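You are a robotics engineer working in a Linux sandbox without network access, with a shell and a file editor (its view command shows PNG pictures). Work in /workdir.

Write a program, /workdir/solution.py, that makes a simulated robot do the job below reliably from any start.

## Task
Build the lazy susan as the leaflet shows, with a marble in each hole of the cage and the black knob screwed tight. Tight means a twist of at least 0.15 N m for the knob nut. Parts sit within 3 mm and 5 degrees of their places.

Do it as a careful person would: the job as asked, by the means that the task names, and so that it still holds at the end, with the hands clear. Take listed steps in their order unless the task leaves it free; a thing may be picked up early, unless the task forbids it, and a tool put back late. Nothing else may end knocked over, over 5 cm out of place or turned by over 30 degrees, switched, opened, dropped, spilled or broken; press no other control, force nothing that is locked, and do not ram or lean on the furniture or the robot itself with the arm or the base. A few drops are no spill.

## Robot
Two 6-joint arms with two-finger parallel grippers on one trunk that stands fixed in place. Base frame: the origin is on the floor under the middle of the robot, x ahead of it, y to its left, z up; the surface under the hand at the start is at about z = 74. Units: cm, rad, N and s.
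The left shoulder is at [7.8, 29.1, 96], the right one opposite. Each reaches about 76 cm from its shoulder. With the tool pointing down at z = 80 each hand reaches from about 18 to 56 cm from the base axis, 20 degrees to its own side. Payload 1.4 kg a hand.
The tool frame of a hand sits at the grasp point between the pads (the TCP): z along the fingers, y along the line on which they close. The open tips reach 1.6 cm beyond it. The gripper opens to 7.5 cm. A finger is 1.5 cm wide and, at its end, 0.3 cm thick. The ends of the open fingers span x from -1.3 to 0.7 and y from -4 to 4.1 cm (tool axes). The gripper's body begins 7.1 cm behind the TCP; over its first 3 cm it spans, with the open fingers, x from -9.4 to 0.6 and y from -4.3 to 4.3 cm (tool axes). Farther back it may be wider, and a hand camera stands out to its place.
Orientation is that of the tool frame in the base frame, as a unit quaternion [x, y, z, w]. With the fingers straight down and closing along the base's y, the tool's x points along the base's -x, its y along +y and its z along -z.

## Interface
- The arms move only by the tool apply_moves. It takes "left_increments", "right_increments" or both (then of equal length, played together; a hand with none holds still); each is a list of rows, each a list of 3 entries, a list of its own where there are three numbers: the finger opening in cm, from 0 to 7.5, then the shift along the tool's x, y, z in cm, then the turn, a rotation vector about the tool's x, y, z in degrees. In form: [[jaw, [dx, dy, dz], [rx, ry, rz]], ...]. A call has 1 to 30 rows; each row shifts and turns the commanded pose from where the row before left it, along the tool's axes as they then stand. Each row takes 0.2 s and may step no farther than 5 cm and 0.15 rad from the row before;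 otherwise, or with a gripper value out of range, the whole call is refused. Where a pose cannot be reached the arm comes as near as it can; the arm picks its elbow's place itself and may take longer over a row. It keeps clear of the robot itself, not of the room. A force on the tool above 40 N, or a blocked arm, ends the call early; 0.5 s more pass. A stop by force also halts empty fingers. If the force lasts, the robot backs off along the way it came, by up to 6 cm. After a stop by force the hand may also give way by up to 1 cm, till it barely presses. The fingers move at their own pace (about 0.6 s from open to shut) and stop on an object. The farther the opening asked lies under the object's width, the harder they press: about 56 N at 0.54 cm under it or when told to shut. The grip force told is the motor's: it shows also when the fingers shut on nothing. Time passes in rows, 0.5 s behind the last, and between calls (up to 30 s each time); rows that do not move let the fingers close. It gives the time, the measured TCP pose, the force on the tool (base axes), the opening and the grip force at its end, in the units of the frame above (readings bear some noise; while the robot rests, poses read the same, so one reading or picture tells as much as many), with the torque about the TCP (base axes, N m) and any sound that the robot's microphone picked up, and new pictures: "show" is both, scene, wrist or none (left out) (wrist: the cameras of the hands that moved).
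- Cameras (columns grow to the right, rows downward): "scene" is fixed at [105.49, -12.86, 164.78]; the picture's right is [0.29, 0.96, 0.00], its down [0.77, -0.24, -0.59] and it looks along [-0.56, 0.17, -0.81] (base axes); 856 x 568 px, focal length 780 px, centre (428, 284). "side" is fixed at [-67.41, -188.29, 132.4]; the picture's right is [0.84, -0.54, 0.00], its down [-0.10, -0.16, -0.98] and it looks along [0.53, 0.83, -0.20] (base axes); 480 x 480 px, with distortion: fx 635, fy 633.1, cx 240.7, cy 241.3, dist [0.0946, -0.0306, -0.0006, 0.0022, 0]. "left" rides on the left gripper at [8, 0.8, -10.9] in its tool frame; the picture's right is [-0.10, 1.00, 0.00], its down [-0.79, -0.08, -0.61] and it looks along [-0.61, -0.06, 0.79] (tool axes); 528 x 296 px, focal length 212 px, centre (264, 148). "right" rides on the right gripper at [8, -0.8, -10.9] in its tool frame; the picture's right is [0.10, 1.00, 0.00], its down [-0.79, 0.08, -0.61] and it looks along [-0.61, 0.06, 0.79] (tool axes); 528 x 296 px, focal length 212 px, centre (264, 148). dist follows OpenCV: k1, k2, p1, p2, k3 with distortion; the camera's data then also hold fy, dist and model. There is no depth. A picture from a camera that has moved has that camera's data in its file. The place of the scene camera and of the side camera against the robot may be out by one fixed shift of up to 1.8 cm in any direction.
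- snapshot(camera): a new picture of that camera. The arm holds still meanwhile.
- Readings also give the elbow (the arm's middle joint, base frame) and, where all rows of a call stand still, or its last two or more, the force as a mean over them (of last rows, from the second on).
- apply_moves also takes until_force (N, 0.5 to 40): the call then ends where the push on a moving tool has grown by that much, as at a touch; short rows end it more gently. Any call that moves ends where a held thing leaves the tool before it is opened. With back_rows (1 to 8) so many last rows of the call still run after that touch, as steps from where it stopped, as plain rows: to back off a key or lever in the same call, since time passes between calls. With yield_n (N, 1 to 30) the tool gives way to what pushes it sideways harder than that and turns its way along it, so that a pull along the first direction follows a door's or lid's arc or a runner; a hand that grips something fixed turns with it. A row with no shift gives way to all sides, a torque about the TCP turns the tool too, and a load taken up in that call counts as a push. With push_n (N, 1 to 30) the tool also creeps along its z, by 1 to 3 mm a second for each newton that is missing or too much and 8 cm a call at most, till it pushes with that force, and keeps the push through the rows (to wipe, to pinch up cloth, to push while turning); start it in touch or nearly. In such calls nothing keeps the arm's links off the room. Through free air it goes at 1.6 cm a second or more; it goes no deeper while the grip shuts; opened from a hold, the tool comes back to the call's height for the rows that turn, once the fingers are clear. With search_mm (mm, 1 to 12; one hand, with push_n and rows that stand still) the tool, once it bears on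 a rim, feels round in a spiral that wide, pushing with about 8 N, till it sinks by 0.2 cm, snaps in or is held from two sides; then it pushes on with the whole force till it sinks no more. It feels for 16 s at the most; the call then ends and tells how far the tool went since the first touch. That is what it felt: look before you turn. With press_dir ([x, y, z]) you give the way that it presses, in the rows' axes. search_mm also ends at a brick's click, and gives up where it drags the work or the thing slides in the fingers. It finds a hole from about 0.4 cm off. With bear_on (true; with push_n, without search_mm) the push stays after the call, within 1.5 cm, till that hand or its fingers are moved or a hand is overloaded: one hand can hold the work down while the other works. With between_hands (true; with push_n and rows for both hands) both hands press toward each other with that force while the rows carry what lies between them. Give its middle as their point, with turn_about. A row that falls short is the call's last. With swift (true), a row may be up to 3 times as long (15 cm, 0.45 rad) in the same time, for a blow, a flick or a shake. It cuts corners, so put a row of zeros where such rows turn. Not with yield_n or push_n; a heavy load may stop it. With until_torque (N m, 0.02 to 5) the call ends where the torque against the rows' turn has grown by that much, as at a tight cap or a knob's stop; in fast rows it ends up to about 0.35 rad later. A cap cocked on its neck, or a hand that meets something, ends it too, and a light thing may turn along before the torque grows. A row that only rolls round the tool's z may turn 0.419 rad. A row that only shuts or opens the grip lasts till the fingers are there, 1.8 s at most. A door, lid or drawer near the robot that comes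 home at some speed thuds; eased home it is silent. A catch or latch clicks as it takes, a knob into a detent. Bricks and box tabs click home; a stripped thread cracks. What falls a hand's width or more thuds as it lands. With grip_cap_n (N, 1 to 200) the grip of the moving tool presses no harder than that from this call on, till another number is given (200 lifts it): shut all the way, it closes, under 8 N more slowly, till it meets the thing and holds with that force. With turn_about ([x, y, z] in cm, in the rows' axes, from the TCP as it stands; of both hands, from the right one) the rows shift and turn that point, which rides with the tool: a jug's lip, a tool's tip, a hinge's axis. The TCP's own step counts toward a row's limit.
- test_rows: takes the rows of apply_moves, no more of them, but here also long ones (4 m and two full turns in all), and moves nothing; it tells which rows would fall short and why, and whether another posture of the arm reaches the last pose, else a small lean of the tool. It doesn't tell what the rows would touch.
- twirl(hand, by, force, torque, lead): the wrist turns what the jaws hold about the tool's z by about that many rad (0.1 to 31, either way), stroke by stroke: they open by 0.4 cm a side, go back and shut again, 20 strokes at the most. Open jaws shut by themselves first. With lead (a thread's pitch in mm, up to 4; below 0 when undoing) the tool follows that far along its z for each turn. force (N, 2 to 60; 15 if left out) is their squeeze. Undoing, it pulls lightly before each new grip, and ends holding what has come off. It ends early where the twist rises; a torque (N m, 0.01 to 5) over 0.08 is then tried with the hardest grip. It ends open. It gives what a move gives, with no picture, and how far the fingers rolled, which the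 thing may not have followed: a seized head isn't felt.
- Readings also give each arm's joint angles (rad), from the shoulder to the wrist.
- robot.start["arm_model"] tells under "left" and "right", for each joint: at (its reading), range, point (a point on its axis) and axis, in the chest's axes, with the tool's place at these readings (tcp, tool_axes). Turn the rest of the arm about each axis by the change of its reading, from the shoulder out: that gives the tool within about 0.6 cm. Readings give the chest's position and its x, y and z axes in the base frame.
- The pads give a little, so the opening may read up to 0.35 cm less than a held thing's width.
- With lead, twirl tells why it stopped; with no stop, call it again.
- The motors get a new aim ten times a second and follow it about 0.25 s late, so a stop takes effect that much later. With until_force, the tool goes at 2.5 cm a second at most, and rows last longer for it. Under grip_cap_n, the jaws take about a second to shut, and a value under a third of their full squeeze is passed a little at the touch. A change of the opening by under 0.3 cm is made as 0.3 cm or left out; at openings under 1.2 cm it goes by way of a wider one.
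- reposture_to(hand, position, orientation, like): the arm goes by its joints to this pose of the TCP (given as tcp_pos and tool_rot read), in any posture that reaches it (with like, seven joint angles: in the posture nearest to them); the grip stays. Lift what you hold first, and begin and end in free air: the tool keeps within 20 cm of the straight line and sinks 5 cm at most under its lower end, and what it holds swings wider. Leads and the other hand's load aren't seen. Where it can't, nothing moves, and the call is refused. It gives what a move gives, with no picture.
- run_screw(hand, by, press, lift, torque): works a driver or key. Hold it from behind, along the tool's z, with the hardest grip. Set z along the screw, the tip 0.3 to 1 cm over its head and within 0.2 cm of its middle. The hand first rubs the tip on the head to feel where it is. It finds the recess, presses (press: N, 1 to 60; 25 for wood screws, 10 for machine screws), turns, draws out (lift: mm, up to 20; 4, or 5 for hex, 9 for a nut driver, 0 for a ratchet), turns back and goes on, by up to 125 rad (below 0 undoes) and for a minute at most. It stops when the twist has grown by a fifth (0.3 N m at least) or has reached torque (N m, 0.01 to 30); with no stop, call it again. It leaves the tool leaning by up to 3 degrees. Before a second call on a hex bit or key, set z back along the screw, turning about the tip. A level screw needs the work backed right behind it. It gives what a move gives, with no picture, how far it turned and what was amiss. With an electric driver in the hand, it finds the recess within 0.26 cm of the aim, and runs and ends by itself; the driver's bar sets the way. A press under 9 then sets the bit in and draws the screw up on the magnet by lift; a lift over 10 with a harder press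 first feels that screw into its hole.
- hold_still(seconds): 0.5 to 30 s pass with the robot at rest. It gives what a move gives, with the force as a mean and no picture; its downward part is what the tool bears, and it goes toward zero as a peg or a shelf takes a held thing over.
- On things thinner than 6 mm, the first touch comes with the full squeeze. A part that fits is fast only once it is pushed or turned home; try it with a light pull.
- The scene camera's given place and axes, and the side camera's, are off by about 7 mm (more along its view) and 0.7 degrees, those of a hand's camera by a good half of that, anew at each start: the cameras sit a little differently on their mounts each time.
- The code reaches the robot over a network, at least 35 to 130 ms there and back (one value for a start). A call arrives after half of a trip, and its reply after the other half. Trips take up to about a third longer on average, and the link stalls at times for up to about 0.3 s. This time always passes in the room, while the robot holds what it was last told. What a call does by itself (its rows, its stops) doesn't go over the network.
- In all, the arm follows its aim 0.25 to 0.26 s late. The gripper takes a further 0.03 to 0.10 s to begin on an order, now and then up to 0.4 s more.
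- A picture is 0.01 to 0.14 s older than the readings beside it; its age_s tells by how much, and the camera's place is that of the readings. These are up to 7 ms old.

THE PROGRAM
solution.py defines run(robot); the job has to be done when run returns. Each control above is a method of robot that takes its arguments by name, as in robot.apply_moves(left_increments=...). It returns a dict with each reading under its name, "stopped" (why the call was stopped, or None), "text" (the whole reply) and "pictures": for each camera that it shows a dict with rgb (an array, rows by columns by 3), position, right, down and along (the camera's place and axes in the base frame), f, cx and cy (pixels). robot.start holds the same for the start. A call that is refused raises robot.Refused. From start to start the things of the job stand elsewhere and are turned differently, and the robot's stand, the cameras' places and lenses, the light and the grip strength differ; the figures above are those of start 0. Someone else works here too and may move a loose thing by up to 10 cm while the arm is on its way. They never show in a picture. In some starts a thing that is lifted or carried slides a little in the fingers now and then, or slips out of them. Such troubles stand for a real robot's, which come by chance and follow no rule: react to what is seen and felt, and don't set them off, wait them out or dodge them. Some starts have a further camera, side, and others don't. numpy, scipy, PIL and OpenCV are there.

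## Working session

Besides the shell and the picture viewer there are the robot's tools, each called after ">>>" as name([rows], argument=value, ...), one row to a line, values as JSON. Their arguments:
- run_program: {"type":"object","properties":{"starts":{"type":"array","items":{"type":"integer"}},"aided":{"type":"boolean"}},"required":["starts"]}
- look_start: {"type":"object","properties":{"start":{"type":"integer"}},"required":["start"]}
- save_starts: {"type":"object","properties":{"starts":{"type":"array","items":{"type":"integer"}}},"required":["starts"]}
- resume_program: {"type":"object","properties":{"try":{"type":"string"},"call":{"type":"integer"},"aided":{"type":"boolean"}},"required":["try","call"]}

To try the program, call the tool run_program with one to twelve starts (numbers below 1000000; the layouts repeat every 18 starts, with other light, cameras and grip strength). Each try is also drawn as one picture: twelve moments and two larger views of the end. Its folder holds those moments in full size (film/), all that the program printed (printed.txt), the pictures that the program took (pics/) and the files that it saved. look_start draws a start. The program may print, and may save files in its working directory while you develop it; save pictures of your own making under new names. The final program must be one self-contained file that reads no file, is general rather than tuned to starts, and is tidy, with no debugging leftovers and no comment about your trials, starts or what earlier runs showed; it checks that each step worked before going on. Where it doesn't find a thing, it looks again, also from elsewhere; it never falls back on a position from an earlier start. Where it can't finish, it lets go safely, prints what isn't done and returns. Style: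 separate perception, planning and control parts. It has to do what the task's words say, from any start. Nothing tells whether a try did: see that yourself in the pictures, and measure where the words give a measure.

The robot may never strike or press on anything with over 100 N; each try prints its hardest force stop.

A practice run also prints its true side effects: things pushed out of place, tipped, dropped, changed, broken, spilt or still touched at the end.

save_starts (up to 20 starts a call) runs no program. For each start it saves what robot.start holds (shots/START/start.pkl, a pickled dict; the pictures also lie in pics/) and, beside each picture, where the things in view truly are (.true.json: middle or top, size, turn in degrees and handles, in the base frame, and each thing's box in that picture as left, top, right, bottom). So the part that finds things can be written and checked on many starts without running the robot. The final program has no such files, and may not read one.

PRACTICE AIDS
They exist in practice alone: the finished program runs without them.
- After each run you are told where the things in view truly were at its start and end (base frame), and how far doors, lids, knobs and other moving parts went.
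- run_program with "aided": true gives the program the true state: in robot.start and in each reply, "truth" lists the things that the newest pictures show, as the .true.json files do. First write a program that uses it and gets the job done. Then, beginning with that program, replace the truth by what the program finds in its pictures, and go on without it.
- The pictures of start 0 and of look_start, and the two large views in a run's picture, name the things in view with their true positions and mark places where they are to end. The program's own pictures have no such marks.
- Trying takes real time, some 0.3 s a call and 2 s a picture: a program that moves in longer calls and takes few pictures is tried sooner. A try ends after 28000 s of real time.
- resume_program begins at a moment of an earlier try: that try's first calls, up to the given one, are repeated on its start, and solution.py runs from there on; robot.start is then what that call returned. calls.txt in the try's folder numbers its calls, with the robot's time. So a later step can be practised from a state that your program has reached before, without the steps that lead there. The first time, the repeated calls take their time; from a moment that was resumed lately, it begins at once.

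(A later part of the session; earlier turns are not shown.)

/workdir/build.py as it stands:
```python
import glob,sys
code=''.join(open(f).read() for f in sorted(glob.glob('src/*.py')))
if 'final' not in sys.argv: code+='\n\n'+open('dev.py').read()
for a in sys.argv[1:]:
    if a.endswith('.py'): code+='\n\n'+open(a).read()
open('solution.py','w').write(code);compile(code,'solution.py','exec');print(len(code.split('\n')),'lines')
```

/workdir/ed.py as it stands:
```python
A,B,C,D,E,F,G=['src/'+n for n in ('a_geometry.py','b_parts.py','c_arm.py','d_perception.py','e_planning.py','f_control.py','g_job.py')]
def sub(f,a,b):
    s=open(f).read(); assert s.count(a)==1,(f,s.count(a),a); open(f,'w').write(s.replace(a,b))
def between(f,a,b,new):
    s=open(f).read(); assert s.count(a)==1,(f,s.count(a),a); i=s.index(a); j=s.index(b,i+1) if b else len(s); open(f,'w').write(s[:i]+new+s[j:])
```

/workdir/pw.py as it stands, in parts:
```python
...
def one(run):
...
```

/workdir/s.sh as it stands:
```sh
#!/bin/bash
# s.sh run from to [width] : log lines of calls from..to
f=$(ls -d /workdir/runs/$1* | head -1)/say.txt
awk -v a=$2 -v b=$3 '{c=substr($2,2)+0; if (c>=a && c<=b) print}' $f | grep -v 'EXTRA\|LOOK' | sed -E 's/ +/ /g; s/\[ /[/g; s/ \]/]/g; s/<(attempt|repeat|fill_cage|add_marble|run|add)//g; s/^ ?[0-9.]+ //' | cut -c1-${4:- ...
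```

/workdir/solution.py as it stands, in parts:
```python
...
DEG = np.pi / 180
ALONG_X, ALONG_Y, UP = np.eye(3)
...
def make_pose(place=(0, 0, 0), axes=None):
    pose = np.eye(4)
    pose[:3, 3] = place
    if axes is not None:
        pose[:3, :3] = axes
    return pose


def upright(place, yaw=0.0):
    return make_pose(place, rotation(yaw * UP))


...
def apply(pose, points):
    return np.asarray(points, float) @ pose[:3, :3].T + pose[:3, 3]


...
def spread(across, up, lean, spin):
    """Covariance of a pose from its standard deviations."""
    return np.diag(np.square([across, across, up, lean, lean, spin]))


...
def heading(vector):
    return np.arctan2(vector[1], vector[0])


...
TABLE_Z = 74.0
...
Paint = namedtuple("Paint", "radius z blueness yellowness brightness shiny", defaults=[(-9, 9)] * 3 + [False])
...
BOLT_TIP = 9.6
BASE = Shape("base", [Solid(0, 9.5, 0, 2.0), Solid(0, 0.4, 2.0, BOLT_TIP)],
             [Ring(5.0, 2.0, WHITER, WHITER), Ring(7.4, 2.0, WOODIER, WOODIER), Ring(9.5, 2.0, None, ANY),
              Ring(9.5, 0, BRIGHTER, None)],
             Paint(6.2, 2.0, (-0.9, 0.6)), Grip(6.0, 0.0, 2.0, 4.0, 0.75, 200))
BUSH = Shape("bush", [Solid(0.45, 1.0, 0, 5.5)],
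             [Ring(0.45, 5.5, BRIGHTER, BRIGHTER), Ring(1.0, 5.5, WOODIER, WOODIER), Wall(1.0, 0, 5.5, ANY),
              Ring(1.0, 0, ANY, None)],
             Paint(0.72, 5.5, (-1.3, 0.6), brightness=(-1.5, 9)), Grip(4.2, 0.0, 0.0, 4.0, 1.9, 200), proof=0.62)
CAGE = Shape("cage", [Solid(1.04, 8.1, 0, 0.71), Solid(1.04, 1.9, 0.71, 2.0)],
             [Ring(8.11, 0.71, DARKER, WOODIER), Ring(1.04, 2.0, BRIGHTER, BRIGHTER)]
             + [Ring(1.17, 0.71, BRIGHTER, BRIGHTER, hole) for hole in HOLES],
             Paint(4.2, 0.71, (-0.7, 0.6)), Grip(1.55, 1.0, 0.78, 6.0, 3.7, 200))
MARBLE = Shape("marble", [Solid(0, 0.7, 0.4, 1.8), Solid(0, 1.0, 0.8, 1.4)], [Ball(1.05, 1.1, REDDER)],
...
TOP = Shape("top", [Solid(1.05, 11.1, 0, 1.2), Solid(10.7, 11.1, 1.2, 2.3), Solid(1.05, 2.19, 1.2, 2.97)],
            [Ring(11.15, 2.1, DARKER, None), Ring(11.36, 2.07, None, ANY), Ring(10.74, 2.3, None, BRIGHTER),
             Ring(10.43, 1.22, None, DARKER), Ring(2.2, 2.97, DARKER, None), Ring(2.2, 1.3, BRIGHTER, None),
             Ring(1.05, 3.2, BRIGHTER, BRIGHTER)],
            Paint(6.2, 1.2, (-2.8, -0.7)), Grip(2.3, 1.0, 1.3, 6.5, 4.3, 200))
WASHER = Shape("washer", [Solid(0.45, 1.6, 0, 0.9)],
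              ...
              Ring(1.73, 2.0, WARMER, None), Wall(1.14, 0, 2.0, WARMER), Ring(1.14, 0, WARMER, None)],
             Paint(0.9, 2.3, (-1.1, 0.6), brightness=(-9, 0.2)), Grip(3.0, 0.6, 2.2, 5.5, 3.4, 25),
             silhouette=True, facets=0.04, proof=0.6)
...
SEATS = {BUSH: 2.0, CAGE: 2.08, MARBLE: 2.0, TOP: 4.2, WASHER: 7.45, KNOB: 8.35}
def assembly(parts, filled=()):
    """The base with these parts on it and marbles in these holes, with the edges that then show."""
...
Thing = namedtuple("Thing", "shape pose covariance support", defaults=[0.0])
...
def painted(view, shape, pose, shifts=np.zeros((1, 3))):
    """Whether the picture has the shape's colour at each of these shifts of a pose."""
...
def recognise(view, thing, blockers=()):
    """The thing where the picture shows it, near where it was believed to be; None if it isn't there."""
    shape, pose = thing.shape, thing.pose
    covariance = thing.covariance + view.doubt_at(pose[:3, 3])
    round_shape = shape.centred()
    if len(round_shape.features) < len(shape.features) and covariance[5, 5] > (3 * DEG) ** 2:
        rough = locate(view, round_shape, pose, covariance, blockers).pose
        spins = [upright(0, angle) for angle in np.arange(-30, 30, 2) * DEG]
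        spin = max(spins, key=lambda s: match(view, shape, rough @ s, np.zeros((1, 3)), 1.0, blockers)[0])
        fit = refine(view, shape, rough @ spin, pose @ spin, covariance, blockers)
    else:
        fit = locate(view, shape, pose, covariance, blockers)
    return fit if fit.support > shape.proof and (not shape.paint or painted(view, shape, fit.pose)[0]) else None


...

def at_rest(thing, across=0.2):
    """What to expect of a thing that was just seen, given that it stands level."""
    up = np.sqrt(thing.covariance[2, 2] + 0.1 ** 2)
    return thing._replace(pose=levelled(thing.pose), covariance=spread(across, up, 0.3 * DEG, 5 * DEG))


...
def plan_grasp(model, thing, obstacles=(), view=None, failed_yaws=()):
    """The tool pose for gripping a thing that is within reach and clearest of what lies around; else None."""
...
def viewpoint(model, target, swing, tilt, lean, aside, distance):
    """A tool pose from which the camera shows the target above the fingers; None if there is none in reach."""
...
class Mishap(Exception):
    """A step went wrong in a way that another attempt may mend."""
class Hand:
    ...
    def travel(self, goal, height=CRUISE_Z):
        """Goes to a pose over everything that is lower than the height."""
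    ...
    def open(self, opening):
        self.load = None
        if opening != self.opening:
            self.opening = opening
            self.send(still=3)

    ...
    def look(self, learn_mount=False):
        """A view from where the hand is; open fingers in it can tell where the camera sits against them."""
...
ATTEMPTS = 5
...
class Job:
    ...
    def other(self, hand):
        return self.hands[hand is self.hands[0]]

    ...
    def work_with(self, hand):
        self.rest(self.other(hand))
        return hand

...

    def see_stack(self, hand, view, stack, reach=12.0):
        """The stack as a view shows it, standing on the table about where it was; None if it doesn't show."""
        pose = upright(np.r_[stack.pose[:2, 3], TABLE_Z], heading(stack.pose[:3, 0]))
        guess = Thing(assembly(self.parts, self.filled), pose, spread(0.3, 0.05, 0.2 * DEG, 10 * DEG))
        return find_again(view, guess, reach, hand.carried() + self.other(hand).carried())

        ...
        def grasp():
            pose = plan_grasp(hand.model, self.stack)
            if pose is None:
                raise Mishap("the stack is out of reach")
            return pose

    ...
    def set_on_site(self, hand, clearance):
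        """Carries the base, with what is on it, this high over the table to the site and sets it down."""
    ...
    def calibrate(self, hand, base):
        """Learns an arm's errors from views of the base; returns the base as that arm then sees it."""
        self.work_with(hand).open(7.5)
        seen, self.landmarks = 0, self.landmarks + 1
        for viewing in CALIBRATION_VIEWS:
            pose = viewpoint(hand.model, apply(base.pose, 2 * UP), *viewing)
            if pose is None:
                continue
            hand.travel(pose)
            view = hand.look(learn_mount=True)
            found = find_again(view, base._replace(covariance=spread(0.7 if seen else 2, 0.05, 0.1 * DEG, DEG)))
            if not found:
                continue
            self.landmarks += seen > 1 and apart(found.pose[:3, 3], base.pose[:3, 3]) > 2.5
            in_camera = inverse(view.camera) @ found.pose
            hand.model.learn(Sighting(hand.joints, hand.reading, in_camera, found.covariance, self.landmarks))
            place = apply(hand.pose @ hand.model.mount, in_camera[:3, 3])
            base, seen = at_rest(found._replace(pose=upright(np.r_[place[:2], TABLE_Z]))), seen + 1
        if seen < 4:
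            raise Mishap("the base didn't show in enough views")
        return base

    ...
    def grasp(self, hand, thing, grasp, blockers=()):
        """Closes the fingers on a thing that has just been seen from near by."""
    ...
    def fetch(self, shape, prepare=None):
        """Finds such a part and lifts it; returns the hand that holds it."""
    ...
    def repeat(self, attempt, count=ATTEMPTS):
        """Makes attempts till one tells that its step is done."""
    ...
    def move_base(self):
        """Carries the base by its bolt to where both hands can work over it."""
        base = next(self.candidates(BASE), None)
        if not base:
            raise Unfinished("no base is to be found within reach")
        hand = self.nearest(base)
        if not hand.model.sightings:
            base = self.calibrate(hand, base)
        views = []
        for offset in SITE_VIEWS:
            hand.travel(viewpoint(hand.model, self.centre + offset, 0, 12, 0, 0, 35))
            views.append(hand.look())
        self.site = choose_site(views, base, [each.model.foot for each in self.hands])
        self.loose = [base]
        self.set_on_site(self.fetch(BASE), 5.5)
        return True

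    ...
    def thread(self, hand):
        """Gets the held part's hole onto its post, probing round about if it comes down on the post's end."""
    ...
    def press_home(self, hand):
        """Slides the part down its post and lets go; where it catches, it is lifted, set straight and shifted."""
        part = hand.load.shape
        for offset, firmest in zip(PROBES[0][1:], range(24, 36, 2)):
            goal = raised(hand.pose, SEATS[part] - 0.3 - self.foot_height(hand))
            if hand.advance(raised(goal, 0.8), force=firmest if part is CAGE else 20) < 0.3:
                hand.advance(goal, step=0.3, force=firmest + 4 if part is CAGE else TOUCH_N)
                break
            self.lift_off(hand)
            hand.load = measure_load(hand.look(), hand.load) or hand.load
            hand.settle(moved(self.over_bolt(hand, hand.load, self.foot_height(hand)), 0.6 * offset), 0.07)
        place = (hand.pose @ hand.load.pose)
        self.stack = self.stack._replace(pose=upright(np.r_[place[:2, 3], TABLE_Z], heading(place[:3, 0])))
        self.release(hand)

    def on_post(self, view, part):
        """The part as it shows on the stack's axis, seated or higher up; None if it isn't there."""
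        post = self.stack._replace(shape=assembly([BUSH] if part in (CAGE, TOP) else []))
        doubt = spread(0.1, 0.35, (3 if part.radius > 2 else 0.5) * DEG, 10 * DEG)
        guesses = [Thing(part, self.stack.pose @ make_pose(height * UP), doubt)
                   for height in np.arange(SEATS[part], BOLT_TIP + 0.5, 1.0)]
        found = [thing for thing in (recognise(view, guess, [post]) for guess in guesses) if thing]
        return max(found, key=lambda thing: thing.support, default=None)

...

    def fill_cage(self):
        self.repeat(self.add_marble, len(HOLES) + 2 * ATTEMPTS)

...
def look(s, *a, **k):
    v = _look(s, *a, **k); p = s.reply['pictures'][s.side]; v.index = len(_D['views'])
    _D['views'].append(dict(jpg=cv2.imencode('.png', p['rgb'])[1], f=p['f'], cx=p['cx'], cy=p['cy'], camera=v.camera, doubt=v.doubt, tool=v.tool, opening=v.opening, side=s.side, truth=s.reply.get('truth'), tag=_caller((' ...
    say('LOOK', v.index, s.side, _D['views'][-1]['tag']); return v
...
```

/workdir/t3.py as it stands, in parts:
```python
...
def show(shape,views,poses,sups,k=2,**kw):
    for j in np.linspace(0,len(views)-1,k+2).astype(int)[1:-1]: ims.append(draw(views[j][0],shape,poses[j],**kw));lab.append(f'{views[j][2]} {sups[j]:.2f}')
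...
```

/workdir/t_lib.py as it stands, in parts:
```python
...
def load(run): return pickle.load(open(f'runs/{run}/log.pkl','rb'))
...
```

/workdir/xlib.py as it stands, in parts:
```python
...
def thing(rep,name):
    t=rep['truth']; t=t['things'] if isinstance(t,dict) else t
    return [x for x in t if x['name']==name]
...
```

```bash
cd /workdir && grep -n 'EXTRA\|PRINT' runs/026_start2019/say.txt | cut -c1-260; n=$(grep 'EXTRA' runs/026_start2019/say.txt | head -1 | awk '{print substr($2,2)}'); ./s.sh 026_start2019 $((n-14)) $((n+8)) 230
```

```text
625: 665.4 c389 EXTRA stops so far: 1, the hardest at 49 N | stopped in row 1 (left hand): the force on the tool passed its limit at 49 N (the readings are from after the stop); the commanded pose is now the measured one
626: 665.4 c389 PRINT Trying again: the left arm stopped: stopped in row 1 (left hand): the force on the tool passed its limit at 49 N (the readings are from after the stop); the commanded pose is now the measured one.
628: 667.9 c390 EXTRA stops so far: 1, the hardest at 49 N
630: 669.1 c391 EXTRA stops so far: 1, the hardest at 49 N
632: 670.4 c392 EXTRA stops so far: 1, the hardest at 49 N
634: 671.6 c393 EXTRA stops so far: 1, the hardest at 49 N
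636: 672.9 c394 EXTRA stops so far: 1, the hardest at 49 N
638: 674.1 c395 EXTRA stops so far: 1, the hardest at 49 N
640: 675.4 c396 EXTRA stops so far: 1, the hardest at 49 N
642: 676.4 c397 EXTRA stops so far: 1, the hardest at 49 N
644: 677.5 c398 EXTRA stops so far: 1, the hardest at 49 N
646: 678.5 c399 EXTRA stops so far: 1, the hardest at 49 N
648: 679.6 c400 EXTRA stops so far: 1, the hardest at 49 N
650: 680.6 c401 EXTRA stops so far: 1, the hardest at 49 N
652: 681.6 c402 EXTRA stops so far: 1, the hardest at 49 N
654: 683.1 c403 EXTRA stops so far: 1, the hardest at 49 N
656: 684.5 c404 EXTRA stops so far: 1, the hardest at 49 N
658: 686.0 c405 EXTRA stops so far: 1, the hardest at 49 N
660: 687.2 c406 EXTRA stops so far: 1, the hardest at 49 N
662: 691.4 c407 EXTRA stops so far: 1, the hardest at 49 N
664: 692.2 c408 EXTRA stops so far: 1, the hardest at 49 N
673: 694.3 c409 EXTRA stops so far: 1, the hardest at 49 N
675: 695.9 c410 EXTRA stops so far: 1, the hardest at 49 N
677: 696.8 c411 EXTRA stops so far: 1, the hardest at 49 N
681: 697.7 c412 EXTRA stops so far: 1, the hardest at 49 N
685: 699.1 c413 EXTRA stops so far: 1, the hardest at 49 N
687: 703.3 c414 EXTRA stops so far: 1, the hardest at 49 N
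689: 704.1 c415 EXTRA stops so far: 1, the hardest at 49 N
693: 706.3 c416 EXTRA stops so far: 1, the hardest at 49 N
695: 707.1 c417 EXTRA stops so far: 1, the hardest at 49 N
699: 708.2 c418 EXTRA stops so far: 1, the hardest at 49 N
701: 709.3 c419 EXTRA stops so far: 1, the hardest at 49 N
703: 710.7 c420 EXTRA stops so far: 1, the hardest at 49 N
705: 712.2 c421 EXTRA stops so far: 1, the hardest at 49 N
707: 713.6 c422 EXTRA stops so far: 1, the hardest at 49 N
709: 714.9 c423 EXTRA stops so far: 1, the hardest at 49 N
711: 716.5 c424 EXTRA stops so far: 1, the hardest at 49 N
713: 718.4 c425 EXTRA stops so far: 1, the hardest at 49 N
715: 722.9 c426 EXTRA stops so far: 1, the hardest at 49 N
717: 723.7 c427 EXTRA stops so far: 1, the hardest at 49 N
721: 724.7 c428 EXTRA stops so far: 1, the hardest at 49 N
725: 726.0 c429 EXTRA stops so far: 1, the hardest at 49 N
727: 727.1 c430 EXTRA stops so far: 1, the hardest at 49 N
729: 728.3 c431 EXTRA stops so far: 1, the hardest at 49 N
731: 729.6 c432 EXTRA stops so far: 1, the hardest at 49 N
733: 730.8 c433 EXTRA stops so far: 1, the hardest at 49 N
735: 732.1 c434 EXTRA stops so far: 1, the hardest at 49 N
737: 733.3 c435 EXTRA stops so far: 1, the hardest at 49 N
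739: 734.4 c436 EXTRA stops so far: 1, the hardest at 49 N
741: 735.4 c437 EXTRA stops so far: 1, the hardest at 49 N
743: 736.5 c438 EXTRA stops so far: 1, the hardest at 49 N
745: 737.5 c439 EXTRA stops so far: 1, the hardest at 49 N
747: 738.5 c440 EXTRA stops so far: 1, the hardest at 49 N
749: 739.6 c441 EXTRA stops so far: 1, the hardest at 49 N
751: 740.9 c442 EXTRA stops so far: 1, the hardest at 49 N
753: 742.1 c443 EXTRA stops so far: 1, the hardest at 49 N
755: 743.3 c444 EXTRA stops so far: 1, the hardest at 49 N
757: 744.6 c445 EXTRA stops so far: 1, the hardest at 49 N
759: 745.6 c446 EXTRA stops so far: 1, the hardest at 49 N
761: 746.7 c447 EXTRA stops so far: 1, the hardest at 49 N
763: 747.7 c448 EXTRA stops so far: 1, the hardest at 49 N
765: 748.8 c449 EXTRA stops so far: 1, the hardest at 49 N
767: 749.8 c450 EXTRA stops so far: 1, the hardest at 49 N
769: 750.9 c451 EXTRA stops so far: 1, the hardest at 49 N
771: 751.9 c452 EXTRA stops so far: 1, the hardest at 49 N
773: 752.9 c453 EXTRA stops so far: 1, the hardest at 49 N
775: 754.4 c454 EXTRA stops so far: 1, the hardest at 49 N
777: 755.8 c455 EXTRA stops so far: 1, the hardest at 49 N
779: 757.7 c456 EXTRA stops so far: 1, the hardest at 49 N
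781: 758.6 c457 EXTRA stops so far: 1, the hardest at 49 N
790: 762.7 c458 EXTRA stops so far: 1, the hardest at 49 N
792: 765.1 c459 EXTRA stops so far: 1, the hardest at 49 N
794: 768.4 c460 EXTRA stops so far: 1, the hardest at 49 N
796: 769.2 c461 EXTRA stops so far: 1, the hardest at 49 N
800: 771.9 c462 EXTRA stops so far: 1, the hardest at 49 N
802: 772.7 c463 EXTRA stops so far: 1, the hardest at 49 N
806: 773.8 c464 EXTRA stops so far: 1, the hardest at 49 N
808: 775.4 c465 EXTRA stops so far: 1, the hardest at 49 N
810: 776.9 c466 EXTRA stops so far: 1, the hardest at 49 N
812: 778.3 c467 EXTRA stops so far: 1, the hardest at 49 N
814: 779.3 c468 EXTRA stops so far: 1, the hardest at 49 N
816: 780.4 c469 EXTRA stops so far: 1, the hardest at 49 N
818: 781.4 c470 EXTRA stops so far: 1, the hardest at 49 N
820: 782.9 c471 EXTRA stops so far: 1, the hardest at 49 N
822: 784.7 c472 EXTRA stops so far: 1, the hardest at 49 N
824: 789.2 c473 EXTRA stops so far: 1, the hardest at 49 N
826: 790.1 c474 EXTRA stops so far: 1, the hardest at 49 N
831: 791.2 c475 EXTRA stops so far: 1, the hardest at 49 N
833: 792.2 c476 EXTRA stops so far: 1, the hardest at 49 N
835: 793.6 c477 EXTRA stops so far: 1, the hardest at 49 N
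837: 794.8 c478 EXTRA stops so far: 1, the hardest at 49 N
839: 795.9 c479 EXTRA stops so far: 1, the hardest at 49 N
841: 796.9 c480 EXTRA stops so far: 1, the hardest at 49 N
843: 798.0 c481 EXTRA stops so far: 1, the hardest at 49 N
845: 799.0 c482 EXTRA stops so far: 1, the hardest at 49 N
847: 800.1 c483 EXTRA stops so far: 1, the hardest at 49 N
849: 801.1 c484 EXTRA stops so far: 1, the hardest at 49 N
851: 802.1 c485 EXTRA stops so far: 1, the hardest at 49 N
853: 803.2 c486 EXTRA stops so far: 1, the hardest at 49 N
855: 804.2 c487 EXTRA stops so far: 1, the hardest at 49 N
857: 805.3 c488 EXTRA stops so far: 1, the hardest at 49 N
859: 806.3 c489 EXTRA stops so far: 1, the hardest at 49 N
861: 807.4 c490 EXTRA stops so far: 1, the hardest at 49 N
863: 808.4 c491 EXTRA stops so far: 1, the hardest at 49 N
865: 809.5 c492 EXTRA stops so far: 1, the hardest at 49 N
867: 810.7 c493 EXTRA stops so far: 1, the hardest at 49 N
869: 811.8 c494 EXTRA stops so far: 1, the hardest at 49 N
871: 812.8 c495 EXTRA stops so far: 1, the hardest at 49 N
873: 813.9 c496 EXTRA stops so far: 1, the hardest at 49 N
875: 814.9 c497 EXTRA stops so far: 1, the hardest at 49 N
877: 816.0 c498 EXTRA stops so far: 1, the hardest at 49 N
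879: 817.0 c499 EXTRA stops so far: 1, the hardest at 49 N
881: 818.5 c500 EXTRA stops so far: 1, the hardest at 49 N
883: 819.9 c501 EXTRA stops so far: 1, the hardest at 49 N
885: 821.6 c502 EXTRA stops so far: 1, the hardest at 49 N
887: 822.4 c503 EXTRA stops so far: 1, the hardest at 49 N
893: 823.8 c504 EXTRA stops so far: 1, the hardest at 49 N
895: 827.3 c505 EXTRA stops so far: 1, the hardest at 49 N
897: 828.1 c506 EXTRA stops so far: 1, the hardest at 49 N
901: 829.9 c507 EXTRA stops so far: 1, the hardest at 49 N
903: 831.5 c508 EXTRA stops so far: 1, the hardest at 49 N
905: 832.4 c509 EXTRA stops so far: 1, the hardest at 49 N
909: 833.5 c510 EXTRA stops so far: 1, the hardest at 49 N
911: 834.9 c511 EXTRA stops so far: 1, the hardest at 49 N
913: 836.3 c512 EXTRA stops so far: 1, the hardest at 49 N
915: 837.8 c513 EXTRA stops so far: 1, the hardest at 49 N
917: 838.8 c514 EXTRA stops so far: 1, the hardest at 49 N
919: 841.1 c515 EXTRA stops so far: 1, the hardest at 49 N
921: 842.9 c516 EXTRA stops so far: 1, the hardest at 49 N
923: 847.0 c517 EXTRA stops so far: 1, the hardest at 49 N
925: 847.9 c518 EXTRA stops so far: 1, the hardest at 49 N
929: 849.1 c519 EXTRA stops so far: 1, the hardest at 49 N
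931: 850.2 c520 EXTRA stops so far: 1, the hardest at 49 N
933: 851.2 c521 EXTRA stops so far: 1, the hardest at 49 N
935: 852.1 c522 EXTRA stops so far: 1, the hardest at 49 N
939: 853.2 c523 EXTRA stops so far: 1, the hardest at 49 N
941: 854.2 c524 EXTRA stops so far: 1, the hardest at 49 N
943: 855.5 c525 EXTRA stops so far: 1, the hardest at 49 N
945: 856.8 c526 EXTRA stops so far: 1, the hardest at 49 N
947: 858.1 c527 EXTRA stops so far: 1, the hardest at 49 N
949: 859.1 c528 EXTRA stops so far: 1, the hardest at 49 N
951: 860.2 c529 EXTRA stops so far: 1, the hardest at 49 N
953: 861.2 c530 EXTRA stops so far: 1, the hardest at 49 N
955: 862.2 c531 EXTRA stops so far: 1, the hardest at 49 N
957: 863.3 c532 EXTRA stops so far: 1, the hardest at 49 N
959: 864.3 c533 EXTRA stops so far: 1, the hardest at 49 N
961: 865.4 c534 EXTRA stops so far: 1, the hardest at 49 N
963: 866.4 c535 EXTRA stops so far: 1, the hardest at 49 N
965: 867.5 c536 EXTRA stops so far: 1, the hardest at 49 N
967: 868.5 c537 EXTRA stops so far: 1, the hardest at 49 N
969: 869.6 c538 EXTRA stops so far: 1, the hardest at 49 N
971: 870.6 c539 EXTRA stops so far: 1, the hardest at 49 N
973: 871.9 c540 EXTRA stops so far: 1, the hardest at 49 N
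975: 873.1 c541 EXTRA stops so far: 1, the hardest at 49 N
977: 874.2 c542 EXTRA stops so far: 1, the hardest at 49 N
979: 875.2 c543 EXTRA stops so far: 1, the hardest at 49 N
981: 876.3 c544 EXTRA stops so far: 1, the hardest at 49 N
983: 877.3 c545 EXTRA stops so far: 1, the hardest at 49 N
985: 878.4 c546 EXTRA stops so far: 1, the hardest at 49 N
987: 879.4 c547 EXTRA stops so far: 1, the hardest at 49 N
989: 880.5 c548 EXTRA stops so far: 1, the hardest at 49 N
991: 881.5 c549 EXTRA stops so far: 1, the hardest at 49 N
993: 882.6 c550 EXTRA stops so far: 1, the hardest at 49 N
995: 883.6 c551 EXTRA stops so far: 1, the hardest at 49 N
997: 884.9 c552 EXTRA stops so far: 1, the hardest at 49 N
999: 885.9 c553 EXTRA stops so far: 1, the hardest at 49 N
1001: 887.0 c554 EXTRA stops so far: 1, the hardest at 49 N
1003: 888.0 c555 EXTRA stops so far: 1, the hardest at 49 N
1005: 889.0 c556 EXTRA stops so far: 1, the hardest at 49 N
1007: 890.1 c557 EXTRA stops so far: 1, the hardest at 49 N
1009: 891.1 c558 EXTRA stops so far: 1, the hardest at 49 N
1011: 892.2 c559 EXTRA stops so far: 1, the hardest at 49 N
1013: 893.2 c560 EXTRA stops so far: 1, the hardest at 49 N
1015: 894.3 c561 EXTRA stops so far: 1, the hardest at 49 N
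1017: 895.3 c562 EXTRA stops so far: 1, the hardest at 49 N
1019: 896.4 c563 EXTRA stops so far: 1, the hardest at 49 N
1021: 897.7 c564 EXTRA stops so far: 1, the hardest at 49 N
1023: 898.8 c565 EXTRA stops so far: 1, the hardest at 49 N
1025: 899.8 c566 EXTRA stops so far: 1, the hardest at 49 N
1027: 900.9 c567 EXTRA stops so far: 1, the hardest at 49 N
1029: 901.9 c568 EXTRA stops so far: 1, the hardest at 49 N
1031: 902.9 c569 EXTRA stops so far: 1, the hardest at 49 N
1033: 904.0 c570 EXTRA stops so far: 1, the hardest at 49 N
1035: 905.0 c571 EXTRA stops so far: 1, the hardest at 49 N
1037: 906.1 c572 EXTRA stops so far: 1, the hardest at 49 N
1039: 907.1 c573 EXTRA stops so far: 1, the hardest at 49 N
1041: 908.4 c574 EXTRA stops so far: 1, the hardest at 49 N
1043: 909.4 c575 EXTRA stops so far: 1, the hardest at 49 N
1045: 910.5 c576 EXTRA stops so far: 1, the hardest at 49 N
1047: 911.5 c577 EXTRA stops so far: 1, the hardest at 49 N
1049: 912.6 c578 EXTRA stops so far: 1, the hardest at 49 N
1051: 913.6 c579 EXTRA stops so far: 1, the hardest at 49 N
1053: 914.7 c580 EXTRA stops so far: 1, the hardest at 49 N
1055: 915.7 c581 EXTRA stops so far: 1, the hardest at 49 N
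1057: 916.8 c582 EXTRA stops so far: 1, the hardest at 49 N
1059: 917.8 c583 EXTRA stops so far: 1, the hardest at 49 N
1061: 918.9 c584 EXTRA stops so far: 1, the hardest at 49 N
1063: 919.9 c585 EXTRA stops so far: 1, the hardest at 49 N
1065: 920.9 c586 EXTRA stops so far: 1, the hardest at 49 N
1067: 922.0 c587 EXTRA stops so far: 1, the hardest at 49 N
1069: 923.0 c588 EXTRA stops so far: 1, the hardest at 49 N
1071: 924.1 c589 EXTRA stops so far: 1, the hardest at 49 N
1073: 925.1 c590 EXTRA stops so far: 1, the hardest at 49 N
1075: 927.4 c591 EXTRA stops so far: 1, the hardest at 49 N
1077: 929.6 c592 EXTRA stops so far: 1, the hardest at 49 N
1079: 931.9 c593 EXTRA stops so far: 1, the hardest at 49 N
1081: 933.8 c594 EXTRA stops so far: 1, the hardest at 49 N
1083: 938.3 c595 EXTRA stops so far: 1, the hardest at 49 N
1085: 939.5 c596 EXTRA stops so far: 1, the hardest at 49 N
1087: 940.4 c597 EXTRA stops so far: 1, the hardest at 49 N
1091: 941.7 c598 EXTRA stops so far: 1, the hardest at 49 N
1093: 944.5 c599 EXTRA stops so far: 1, the hardest at 49 N
1095: 946.8 c600 EXTRA stops so far: 1, the hardest at 49 N
1097: 949.0 c601 EXTRA stops so far: 1, the hardest at 49 N
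1099: 951.3 c602 EXTRA stops so far: 1, the hardest at 49 N
1101: 953.2 c603 EXTRA stops so far: 1, the hardest at 49 N
1103: 957.7 c604 EXTRA stops so far: 1, the hardest at 49 N
1105: 958.9 c605 EXTRA stops so far: 1, the hardest at 49 N
1107: 959.8 c606 EXTRA stops so far: 1, the hardest at 49 N
1111: 961.2 c607 EXTRA stops so far: 1, the hardest at 49 N
1113: 962.2 c608 EXTRA stops so far: 1, the hardest at 49 N
1115: 965.1 c609 EXTRA stops so far: 1, the hardest at 49 N
1117: 967.3 c610 EXTRA stops so far: 1, the hardest at 49 N
1119: 969.6 c611 EXTRA stops so far: 1, the hardest at 49 N
1121: 971.9 c612 EXTRA stops so far: 1, the hardest at 49 N
1123: 973.3 c613 EXTRA stops so far: 1, the hardest at 49 N
1125: 977.8 c614 EXTRA stops so far: 1, the hardest at 49 N
1127: 979.1 c615 EXTRA stops so far: 1, the hardest at 49 N
1129: 979.9 c616 EXTRA stops so far: 1, the hardest at 49 N
1133: 981.2 c617 EXTRA stops so far: 1, the hardest at 49 N
1135: 982.3 c618 EXTRA stops so far: 1, the hardest at 49 N
1137: 985.1 c619 EXTRA stops so far: 1, the hardest at 49 N
1139: 987.4 c620 EXTRA stops so far: 1, the hardest at 49 N
1141: 989.6 c621 EXTRA stops so far: 1, the hardest at 49 N
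1143: 992.0 c622 EXTRA stops so far: 1, the hardest at 49 N
1145: 993.9 c623 EXTRA stops so far: 1, the hardest at 49 N
1147: 998.4 c624 EXTRA stops so far: 1, the hardest at 49 N
1149: 999.6 c625 EXTRA stops so far: 1, the hardest at 49 N
1151:1000.5 c626 EXTRA stops so far: 1, the hardest at 49 N
1155:1001.8 c627 EXTRA stops so far: 1, the hardest at 49 N
1157:1002.8 c628 EXTRA stops so far: 1, the hardest at 49 N
1159:1005.6 c629 EXTRA stops so far: 1, the hardest at 49 N
1161:1008.0 c630 EXTRA stops so far: 1, the hardest at 49 N
1163:1010.2 c631 EXTRA stops so far: 1, the hardest at 49 N
1165:1012.5 c632 EXTRA stops so far: 1, the hardest at 49 N
1167:1014.4 c633 EXTRA stops so far: 1, the hardest at 49 N
1169:1018.9 c634 EXTRA stops so far: 1, the hardest at 49 N
1171:1020.1 c635 EXTRA stops so far: 1, the hardest at 49 N
1173:1021.0 c636 EXTRA stops so far: 1, the hardest at 49 N
1177:1022.2 c637 EXTRA stops so far: 1, the hardest at 49 N
1179:1023.3 c638 EXTRA stops so far: 1, the hardest at 49 N
1181:1024.3 c639 EXTRA stops so far: 1, the hardest at 49 N
1183:1027.2 c640 EXTRA stops so far: 1, the hardest at 49 N
1185:1029.4 c641 EXTRA stops so far: 1, the hardest at 49 N
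1187:1031.7 c642 EXTRA stops so far: 1, the hardest at 49 N
1189:1034.0 c643 EXTRA stops so far: 1, the hardest at 49 N
1191:1035.4 c644 EXTRA stops so far: 1, the hardest at 49 N
1193:1039.9 c645 EXTRA stops so far: 1, the hardest at 49 N
1195:1041.2 c646 EXTRA stops so far: 1, the hardest at 49 N
1197:1042.0 c647 EXTRA stops so far: 1, the hardest at 49 N
1201:1043.3 c648 EXTRA stops so far: 1, the hardest at 49 N
1203:1044.3 c649 EXTRA stops so far: 1, the hardest at 49 N
1205:1047.2 c650 EXTRA stops so far: 1, the hardest at 49 N
1207:1049.5 c651 EXTRA stops so far: 1, the hardest at 49 N
1209:1051.7 c652 EXTRA stops so far: 1, the hardest at 49 N
1211:1054.0 c653 EXTRA stops so far: 1, the hardest at 49 N
1213:1055.6 c654 EXTRA stops so far: 1, the hardest at 49 N
1215:1060.1 c655 EXTRA stops so far: 1, the hardest at 49 N
1217:1061.5 c656 EXTRA stops so far: 1, the hardest at 49 N
1219:1062.3 c657 EXTRA stops so far: 1, the hardest at 49 N
1223:1063.6 c658 EXTRA stops so far: 1, the hardest at 49 N
1225:1064.7 c659 EXTRA stops so far: 1, the hardest at 49 N
1227:1067.5 c660 EXTRA stops so far: 1, the hardest at 49 N
1229:1069.8 c661 EXTRA stops so far: 1, the hardest at 49 N
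1231:1072.1 c662 EXTRA stops so far: 1, the hardest at 49 N
1233:1074.4 c663 EXTRA stops so far: 1, the hardest at 49 N
1235:1076.2 c664 EXTRA stops so far: 1, the hardest at 49 N
1237:1080.7 c665 EXTRA stops so far: 1, the hardest at 49 N
1239:1082.0 c666 EXTRA stops so far: 1, the hardest at 49 N
1241:1082.8 c667 EXTRA stops so far: 1, the hardest at 49 N
1245:1084.1 c668 EXTRA stops so far: 1, the hardest at 49 N
1247:1087.2 c669 EXTRA stops so far: 1, the hardest at 49 N
1249:1089.4 c670 EXTRA stops so far: 1, the hardest at 49 N
1251:1091.7 c671 EXTRA stops so far: 1, the hardest at 49 N
1253:1094.0 c672 EXTRA stops so far: 1, the hardest at 49 N
1255:1095.8 c673 EXTRA stops so far: 1, the hardest at 49 N
1257:1100.3 c674 EXTRA stops so far: 1, the hardest at 49 N
1259:1101.6 c675 EXTRA stops so far: 1, the hardest at 49 N
1261:1102.4 c676 EXTRA stops so far: 1, the hardest at 49 N
1265:1103.7 c677 EXTRA stops so far: 1, the hardest at 49 N
1267:1106.5 c678 EXTRA stops so far: 1, the hardest at 49 N
1269:1108.8 c679 EXTRA stops so far: 1, the hardest at 49 N
1271:1111.1 c680 EXTRA stops so far: 1, the hardest at 49 N
1273:1113.3 c681 EXTRA stops so far: 1, the hardest at 49 N
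1275:1115.2 c682 EXTRA stops so far: 1, the hardest at 49 N
1277:1119.7 c683 EXTRA stops so far: 1, the hardest at 49 N
1279:1121.2 c684 EXTRA stops so far: 1, the hardest at 49 N
1281:1122.0 c685 EXTRA stops so far: 1, the hardest at 49 N
1285:1123.3 c686 EXTRA stops so far: 1, the hardest at 49 N
1287:1126.5 c687 EXTRA stops so far: 1, the hardest at 49 N
1289:1128.8 c688 EXTRA stops so far: 1, the hardest at 49 N
1291:1131.1 c689 EXTRA stops so far: 1, the hardest at 49 N
1293:1133.3 c690 EXTRA stops so far: 1, the hardest at 49 N
1295:1135.2 c691 EXTRA stops so far: 1, the hardest at 49 N
1297:1139.7 c692 EXTRA stops so far: 1, the hardest at 49 N
1299:1140.9 c693 EXTRA stops so far: 1, the hardest at 49 N
1301:1142.0 c694 EXTRA stops so far: 1, the hardest at 49 N
1305:1143.2 c695 EXTRA stops so far: 1, the hardest at 49 N
1307:1146.1 c696 EXTRA stops so far: 1, the hardest at 49 N
1309:1148.3 c697 EXTRA stops so far: 1, the hardest at 49 N
1311:1150.6 c698 EXTRA stops so far: 1, the hardest at 49 N
1313:1152.9 c699 EXTRA stops so far: 1, the hardest at 49 N
1315:1154.7 c700 EXTRA stops so far: 1, the hardest at 49 N
1317:1159.2 c701 EXTRA stops so far: 1, the hardest at 49 N
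1319:1160.5 c702 EXTRA stops so far: 1, the hardest at 49 N
1321:1161.3 c703 EXTRA stops so far: 1, the hardest at 49 N
1325:1162.7 c704 EXTRA stops so far: 1, the hardest at 49 N
1327:1165.5 c705 EXTRA stops so far: 1, the hardest at 49 N
1329:1167.8 c706 EXTRA stops so far: 1, the hardest at 49 N
1331:1170.0 c707 EXTRA stops so far: 1, the hardest at 49 N
1333:1172.3 c708 EXTRA stops so far: 1, the hardest at 49 N
1335:1174.2 c709 EXTRA stops so far: 1, the hardest at 49 N
1337:1178.7 c710 EXTRA stops so far: 1, the hardest at 49 N
1339:1179.9 c711 EXTRA stops so far: 1, the hardest at 49 N
1341:1180.8 c712 EXTRA stops so far: 1, the hardest at 49 N
1345:1182.1 c713 EXTRA stops so far: 1, the hardest at 49 N
1347:1184.9 c714 EXTRA stops so far: 1, the hardest at 49 N
1349:1187.2 c715 EXTRA stops so far: 1, the hardest at 49 N
1351:1189.5 c716 EXTRA stops so far: 1, the hardest at 49 N
1353:1191.7 c717 EXTRA stops so far: 1, the hardest at 49 N
1355:1193.6 c718 EXTRA stops so far: 1, the hardest at 49 N
1357:1198.1 c719 EXTRA stops so far: 1, the hardest at 49 N
1359:1199.3 c720 EXTRA stops so far: 1, the hardest at 49 N
1361:1200.2 c721 EXTRA stops so far: 1, the hardest at 49 N
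1365:1201.5 c722 EXTRA stops so far: 1, the hardest at 49 N
1367:1204.3 c723 EXTRA stops so far: 1, the hardest at 49 N
1369:1206.6 c724 EXTRA stops so far: 1, the hardest at 49 N
1371:1208.9 c725 EXTRA stops so far: 1, the hardest at 49 N
1373:1211.1 c726 EXTRA stops so far: 1, the hardest at 49 N
1375:1213.0 c727 EXTRA stops so far: 1, the hardest at 49 N
1377:1217.5 c728 EXTRA stops so far: 1, the hardest at 49 N
1379:1218.8 c729 EXTRA stops so far: 1, the hardest at 49 N
1381:1219.6 c730 EXTRA stops so far: 1, the hardest at 49 N
1385:1220.9 c731 EXTRA stops so far: 1, the hardest at 49 N
1387:1224.0 c732 EXTRA stops so far: 1, the hardest at 49 N
1389:1226.2 c733 EXTRA stops so far: 1, the hardest at 49 N
1391:1228.5 c734 EXTRA stops so far: 1, the hardest at 49 N
1393:1230.8 c735 EXTRA stops so far: 1, the hardest at 49 N
1395:1232.6 c736 EXTRA stops so far: 1, the hardest at 49 N
1397:1237.2 c737 EXTRA stops so far: 1, the hardest at 49 N
1399:1238.5 c738 EXTRA stops so far: 1, the hardest at 49 N
1401:1239.4 c739 EXTRA stops so far: 1, the hardest at 49 N
1405:1240.7 c740 EXTRA stops so far: 1, the hardest at 49 N
1407:1243.5 c741 EXTRA stops so far: 1, the hardest at 49 N
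1409:1245.8 c742 EXTRA stops so far: 1, the hardest at 49 N
1411:1248.3 c743 EXTRA stops so far: 1, the hardest at 49 N
1413:1250.5 c744 EXTRA stops so far: 1, the hardest at 49 N
1415:1252.4 c745 EXTRA stops so far: 1, the hardest at 49 N
1417:1256.9 c746 EXTRA stops so far: 1, the hardest at 49 N
1419:1258.2 c747 EXTRA stops so far: 1, the hardest at 49 N
1421:1259.0 c748 EXTRA stops so far: 1, the hardest at 49 N
1425:1260.3 c749 EXTRA stops so far: 1, the hardest at 49 N
1427:1261.3 c750 EXTRA stops so far: 1, the hardest at 49 N
1429:1264.4 c751 EXTRA stops so far: 1, the hardest at 49 N
1431:1266.7 c752 EXTRA stops so far: 1, the hardest at 49 N
1433:1268.9 c753 EXTRA stops so far: 1, the hardest at 49 N
1435:1271.2 c754 EXTRA stops so far: 1, the hardest at 49 N
1437:1272.6 c755 EXTRA stops so far: 1, the hardest at 49 N
1439:1277.3 c756 EXTRA stops so far: 1, the hardest at 49 N
1441:1278.6 c757 EXTRA stops so far: 1, the hardest at 49 N
1443:1279.4 c758 EXTRA stops so far: 1, the hardest at 49 N
1447:1280.7 c759 EXTRA stops so far: 1, the hardest at 49 N
1449:1281.7 c760 EXTRA stops so far: 1, the hardest at 49 N
1451:1282.8 c761 EXTRA stops so far: 1, the hardest at 49 N
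1453:1286.0 c762 EXTRA stops so far: 1, the hardest at 49 N
1455:1288.3 c763 EXTRA stops so far: 1, the hardest at 49 N
1457:1290.5 c764 EXTRA stops so far: 1, the hardest at 49 N
1459:1292.8 c765 EXTRA stops so far: 1, the hardest at 49 N
1461:1294.7 c766 EXTRA stops so far: 1, the hardest at 49 N
1463:1299.2 c767 EXTRA stops so far: 1, the hardest at 49 N
1465:1300.5 c768 EXTRA stops so far: 1, the hardest at 49 N
1467:1301.3 c769 EXTRA stops so far: 1, the hardest at 49 N
1471:1302.6 c770 EXTRA stops so far: 1, the hardest at 49 N
1473:1303.8 c771 EXTRA stops so far: 1, the hardest at 49 N
1475:1304.9 c772 EXTRA stops so far: 1, the hardest at 49 N
1477:1308.1 c773 EXTRA stops so far: 1, the hardest at 49 N
1479:1310.4 c774 EXTRA stops so far: 1, the hardest at 49 N
1481:1312.7 c775 EXTRA stops so far: 1, the hardest at 49 N
1483:1314.9 c776 EXTRA stops so far: 1, the hardest at 49 N
1485:1316.8 c777 EXTRA stops so far: 1, the hardest at 49 N
1487:1321.3 c778 EXTRA stops so far: 1, the hardest at 49 N
1489:1322.3 c779 EXTRA stops so far: 1, the hardest at 49 N
1491:1323.2 c780 EXTRA stops so far: 1, the hardest at 49 N
1495:1324.5 c781 EXTRA stops so far: 1, the hardest at 49 N
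1497:1325.5 c782 EXTRA stops so far: 1, the hardest at 49 N
1499:1328.4 c783 EXTRA stops so far: 1, the hardest at 49 N
1501:1330.2 c784 EXTRA stops so far: 1, the hardest at 49 N | stopped in row 4 (right hand): the torque grew by the amount asked; the commanded pose is now the measured one
1503:1331.4 c785 EXTRA stops so far: 1, the hardest at 49 N
1505:1332.6 c786 EXTRA stops so far: 1, the hardest at 49 N
1507:1333.9 c787 EXTRA stops so far: 1, the hardest at 49 N
1509:1335.3 c788 EXTRA stops so far: 1, the hardest at 49 N
1511:1337.4 c789 EXTRA stops so far: 1, the hardest at 49 N
1513:1339.1 c790 EXTRA stops so far: 1, the hardest at 49 N
1515:1339.9 c791 EXTRA stops so far: 1, the hardest at 49 N
1520:1339.9 c791 PRINT The lazy susan is built.
1522:1343.5 c792 EXTRA stops so far: 1, the hardest at 49 N
c375 . l travel<go_over_stack<preview n 15 p [30.9 0.15 89.08] yt -51 9 lag [-0.11 -0.12 -0.01] F [-5.2 5.1 -1.8] Tz -0.06 w 7.5 
c376 . l look<look<go_over_stack n 1 p [30.9 0.16 89.09] yt -51 8 lag [-0.11 -0.11 -0.] F [-4.9 5.7 -1.2] Tz -0.08 w 7.5 
c376 FIT 80 find_again stack [31.03 0.29 74.23] sup 0.85 sd [0.01 0.01 0.03] 0.1s
c377 . r look<look<preview n 1 p [27.04 -32.89 97.23] yt 61 22 lag [0.03 -0.34 -0.19] F [-1.5 1.7 -2.4] Tz -0.07 w 7.46 
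c377 FIT 81 find_again stack [31.33 0.27 74.15] sup 0.83 sd [0.03 0.12 0.09] 0.1s
c378 . l open<inspect<fetch n 3 p [30.95 0.18 89.08] yt -51 9 lag [-0.06 -0.09 -0.01] F [-4.7 4.5 -0.6] Tz -0.05 w 6.49 
c379 . l travel<inspect<fetch n 17 p [53.01 34.21 87.43] yt 5 8 lag [0.11 -0.1 0.05] F [-11.4 -1.1 -0.5] Tz -0.09 w 6.49 
c380 . l look<look<inspect n 1 p [53. 34.21 87.43] yt 5 8 lag [0.1 -0.1 0.05] F [-10.7 -0.9 -1.1] Tz -0.06 w 6.49 
c380 FIT 82 find_again top [53.97 34.08 74.58] sup 0.91 sd [0.01 0.01 0.02] 0.0s
c381 . l move<grasp<fetch n 7 p [53.02 34.02 81.27] yt 5 7 lag [-0.2 -0.1 0.17] F [0.5 1.4 2.8] Tz -0.08 w 6.49 
c382 . l look<look<grasp n 1 p [53.04 34.03 81.26] yt 5 7 lag [-0.18 -0.09 0.16] F [-0.2 0.8 2.2] Tz -0.09 w 6.49 
c382 FIT 83 recognise top [53.92 34.03 74.62] sup 0.89 sd [0.01 0. 0.01] 0.0s
c383 . l creep<settle<grasp n 3 p [53.33 33.98 80.63] yt 5 7 lag [-0.16 -0.1 0.05] F [-10.8 -1. 0.6] Tz -0.05 w 6.49 
c384 . l advance<grasp<fetch n 4 p [53.43 33.96 79.9] yt 5 7 lag [-0.19 -0.12 0.11] F [-10.2 0.3 0.7] Tz -0.05 w 6.49 
c385 . l advance<grasp<fetch n 4 p [53.51 34.01 79.14] yt 5 7 lag [-0.24 -0.1 0.14] F [-7.5 -0.8 1.4] Tz -0.04 w 6.49 
c386 . l advance<grasp<fetch n 4 p [53.68 33.97 78.37] yt 5 7 lag [-0.21 -0.14 0.16] F [-5.9 -0.8 1.9] Tz -0.04 w 6.49 
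c387 . l advance<grasp<fetch n 3 p [53.79 34.02 77.87] yt 5 7 lag [-0.16 -0.12 0.16] F [-8.4 -1.2 2.1] Tz -0.07 w 6.49 
c388 . l shut<grasp<fetch n 3 p [53.8 34.02 77.76] yt 5 7 lag [-0.15 -0.12 0.05] F [-7.3 -0.4 0.6] Tz -0.1 w 4.33 
c389 . l move<fetch n 6 p [53.62 34.31 77.79] yt 5 7 lag [-0.33 0.19 -2.44] F [2.3 2.2 1.2] Tz 0.01 w 4.36 stops so far: 1, the hardest at 49 N stopped in row 1 (left hand): the force on the tool passed its limit at 49 N (the read
c389 PRINT Trying again: the left arm stopped: stopped in row 1 (left hand): the force on the tool passed its limit at 49 N (the readings are from after the stop); the commanded pose is now the measured one.
c390 . l travel<put_back<let_go n 9 p [53.74 34.06 80.39] yt 5 7 lag [-0.06 0.05 0.13] F [-2.1 -0.8 -0.7] Tz -0.06 w 4.31 stops so far: 1, the hardest at 49 N
c391 . l advance<put_back<let_go n 3 p [53.83 34.05 79.76] yt 5 7 lag [-0.01 0.07 -0.] F [-6.8 -0.4 -3.2] Tz -0.01 w 4.31 stops so far: 1, the hardest at 49 N
c392 . l advance<put_back<let_go n 3 p [53.84 33.98 79.33] yt 5 7 lag [0.01 0.03 0.07] F [0. 0.3 -0.5] Tz -0.06 w 4.31 stops so far: 1, the hardest at 49 N
c393 . l advance<put_back<let_go n 3 p [53.83 33.95 78.86] yt 5 7 lag [0.02 -0.02 0.1] F [-2.6 0.3 -0.6] Tz -0.05 w 4.31 stops so far: 1, the hardest at 49 N
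c394 . l advance<put_back<let_go n 3 p [53.87 34. 78.45] yt 5 7 lag [0.08 -0. 0.19] F [-0.7 0.2 -0.9] Tz -0.05 w 4.31 stops so far: 1, the hardest at 49 N
c395 . l advance<put_back<let_go n 3 p [53.79 34. 77.85] yt 5 7 lag [0.03 -0.01 0.09] F [-10.7 -0.7 -1.] Tz -0.03 w 4.31 stops so far: 1, the hardest at 49 N
c396 . l advance<put_back<let_go n 3 p [53.84 33.96 77.65] yt 5 7 lag [0.08 -0.06 0.3] F [1.4 0.5 3.3] Tz 0.03 w 4.29 stops so far: 1, the hardest at 49 N
c397 . l advance<put_back<let_go n 2 p [53.83 33.96 77.6] yt 5 7 lag [0.09 -0.1 0.47] F [8.2 1.1 7.6] Tz -0.01 w 4.29 stops so far: 1, the hardest at 49 N
```

```bash
cd /workdir
python - <<'EOF'
from ed import *
sub(B,"Paint(6.2, 2.0, (-0.9, 0.6))","Paint(6.2, 2.0, (-1.25, 0.7))")
sub(B,"Paint(0.72, 5.5, (-1.3, 0.6), brightness=(-1.5, 9))","Paint(0.72, 5.5, (-1.5, 0.7), brightness=(-1.5, 9))")
sub(B,"Paint(4.2, 0.71, (-0.7, 0.6))","Paint(4.2, 0.71, (-1.15, 0.7))")
sub(B,"Paint(6.2, 1.2, (-2.8, -0.7))","Paint(6.2, 1.2, (-3.0, -0.5))")
sub(B,"Paint(0.9, 2.3, (-1.1, 0.6), brightness=(-9, 0.2))","Paint(0.9, 2.3, (-1.5, 0.8), brightness=(-9, 0.3))")
sub(D,"""    return fit if fit.support > shape.proof and (not shape.paint or painted(view, shape, fit.pose)[0]) else None
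""","""    beyond_doubt = fit.support > 0.92 or not shape.paint
    return fit if fit.support > shape.proof and (beyond_doubt or painted(view, shape, fit.pose)[0]) else None
""")
sub(G,"""    def see_stack(self, hand, view, stack, reach=12.0):
        \"\"\"The stack as a view shows it, standing on the table about where it was; None if it doesn't show.\"\"\"
        pose = upright(np.r_[stack.pose[:2, 3], TABLE_Z], heading(stack.pose[:3, 0]))
        guess = Thing(assembly(self.parts, self.filled), pose, spread(0.3, 0.05, 0.2 * DEG, 10 * DEG))
""","""    def see_stack(self, hand, view, stack, reach=12.0, added=()):
        \"\"\"The stack as a view shows it, standing on the table about where it was; None if it doesn't show.\"\"\"
        shape = assembly([*self.parts, *added], self.filled)
        guess = Thing(shape, on_table(stack.pose), spread(0.3, 0.05, 0.2 * DEG, 10 * DEG))
""")
sub(D,"""def at_rest(thing, across=0.2):""","""def on_table(pose):
    \"\"\"The level pose on the table right under this one.\"\"\"
    return upright(np.r_[pose[:2, 3], TABLE_Z], heading(pose[:3, 0]))


def at_rest(thing, across=0.2):""")
sub(G,"""        place = (hand.pose @ hand.load.pose)
        self.stack = self.stack._replace(pose=upright(np.r_[place[:2, 3], TABLE_Z], heading(place[:3, 0])))
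""","""        self.stack = self.stack._replace(pose=on_table(hand.pose @ hand.load.pose))
""")
between(G,"    def on_post(self, view, part):","    def fill_cage(self):",'''    def post(self, part):
        """What of the stack stands up through a part."""
        return self.stack._replace(shape=assembly([BUSH] if part in (CAGE, TOP) else []))

    def on_post(self, view, part):
        """The part as it shows on the stack's axis, seated or higher up; None if it isn't there."""
        doubt = spread(0.1, 0.35, (3 if part.radius > 2 else 0.5) * DEG, 10 * DEG)
        guesses = [Thing(part, self.stack.pose @ make_pose(height * UP), doubt)
                   for height in np.arange(SEATS[part], BOLT_TIP + 0.5, 1.0)]
        found = [thing for thing in (recognise(view, guess, [self.post(part)]) for guess in guesses) if thing]
        return max(found, key=lambda thing: thing.support, default=None)

    def overlook(self, hand):
        """A pose from which a hand sees the whole stack."""
        pose = viewpoint(hand.model, apply(self.stack.pose, 4 * UP), 0, 8, 0, 0, 25)
        if pose is None:
            raise Mishap(f"the stack is out of the {hand.side} hand's reach")
        return pose

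    def look_on_post(self, part):
        """Looks from one side and then from the other; returns the hand that sees the part there, and the part."""
        for hand in (self.busy, self.other(self.busy)):
            self.work_with(hand).open(part.grip.opening)
            hand.travel(self.overlook(hand))
            view = hand.look()
            seen = self.on_post(view, part)
            if not seen and (stack := self.see_stack(hand, view, self.stack, added=[part])):
                self.stack = self.stack._replace(pose=stack.pose)
                seen = self.on_post(view, part)
            if seen:
                return hand, seen
        return None, None

    def add(self, part):
        """Sets a part on the stack and sees that it sits in its place."""
        threaded = False

        def attempt():
            nonlocal threaded
            hand, seen = self.look_on_post(part) if threaded else (None, None)
            if seen and seen.pose[2, 3] - TABLE_Z < SEATS[part] + 0.4:
                self.parts.append(part)
                self.stack = Thing(assembly(self.parts, self.filled), on_table(seen.pose), self.stack.covariance)
                return True
            if seen:
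                self.grasp(hand, at_rest(seen), plan_grasp(hand.model, seen), [self.post(part)])
            else:
                hand = self.fetch(part, self.preview if part.radius > 2 else None)
                threaded = True
                self.thread(hand)
            self.press_home(hand)
            return False

        self.repeat(attempt, ATTEMPTS + 1)

''')
sub(G,"self.set_on_site(self.fetch(BASE), 5.5)","self.set_on_site(self.fetch(BASE), 6.0)")
sub(G,"base, seen = at_rest(found._replace(pose=upright(np.r_[place[:2], TABLE_Z]))), seen + 1","base, seen = at_rest(found._replace(pose=on_table(make_pose(place)))), seen + 1")
EOF
python build.py final; awk 'length>120' solution.py
```

```text
1702 lines
```

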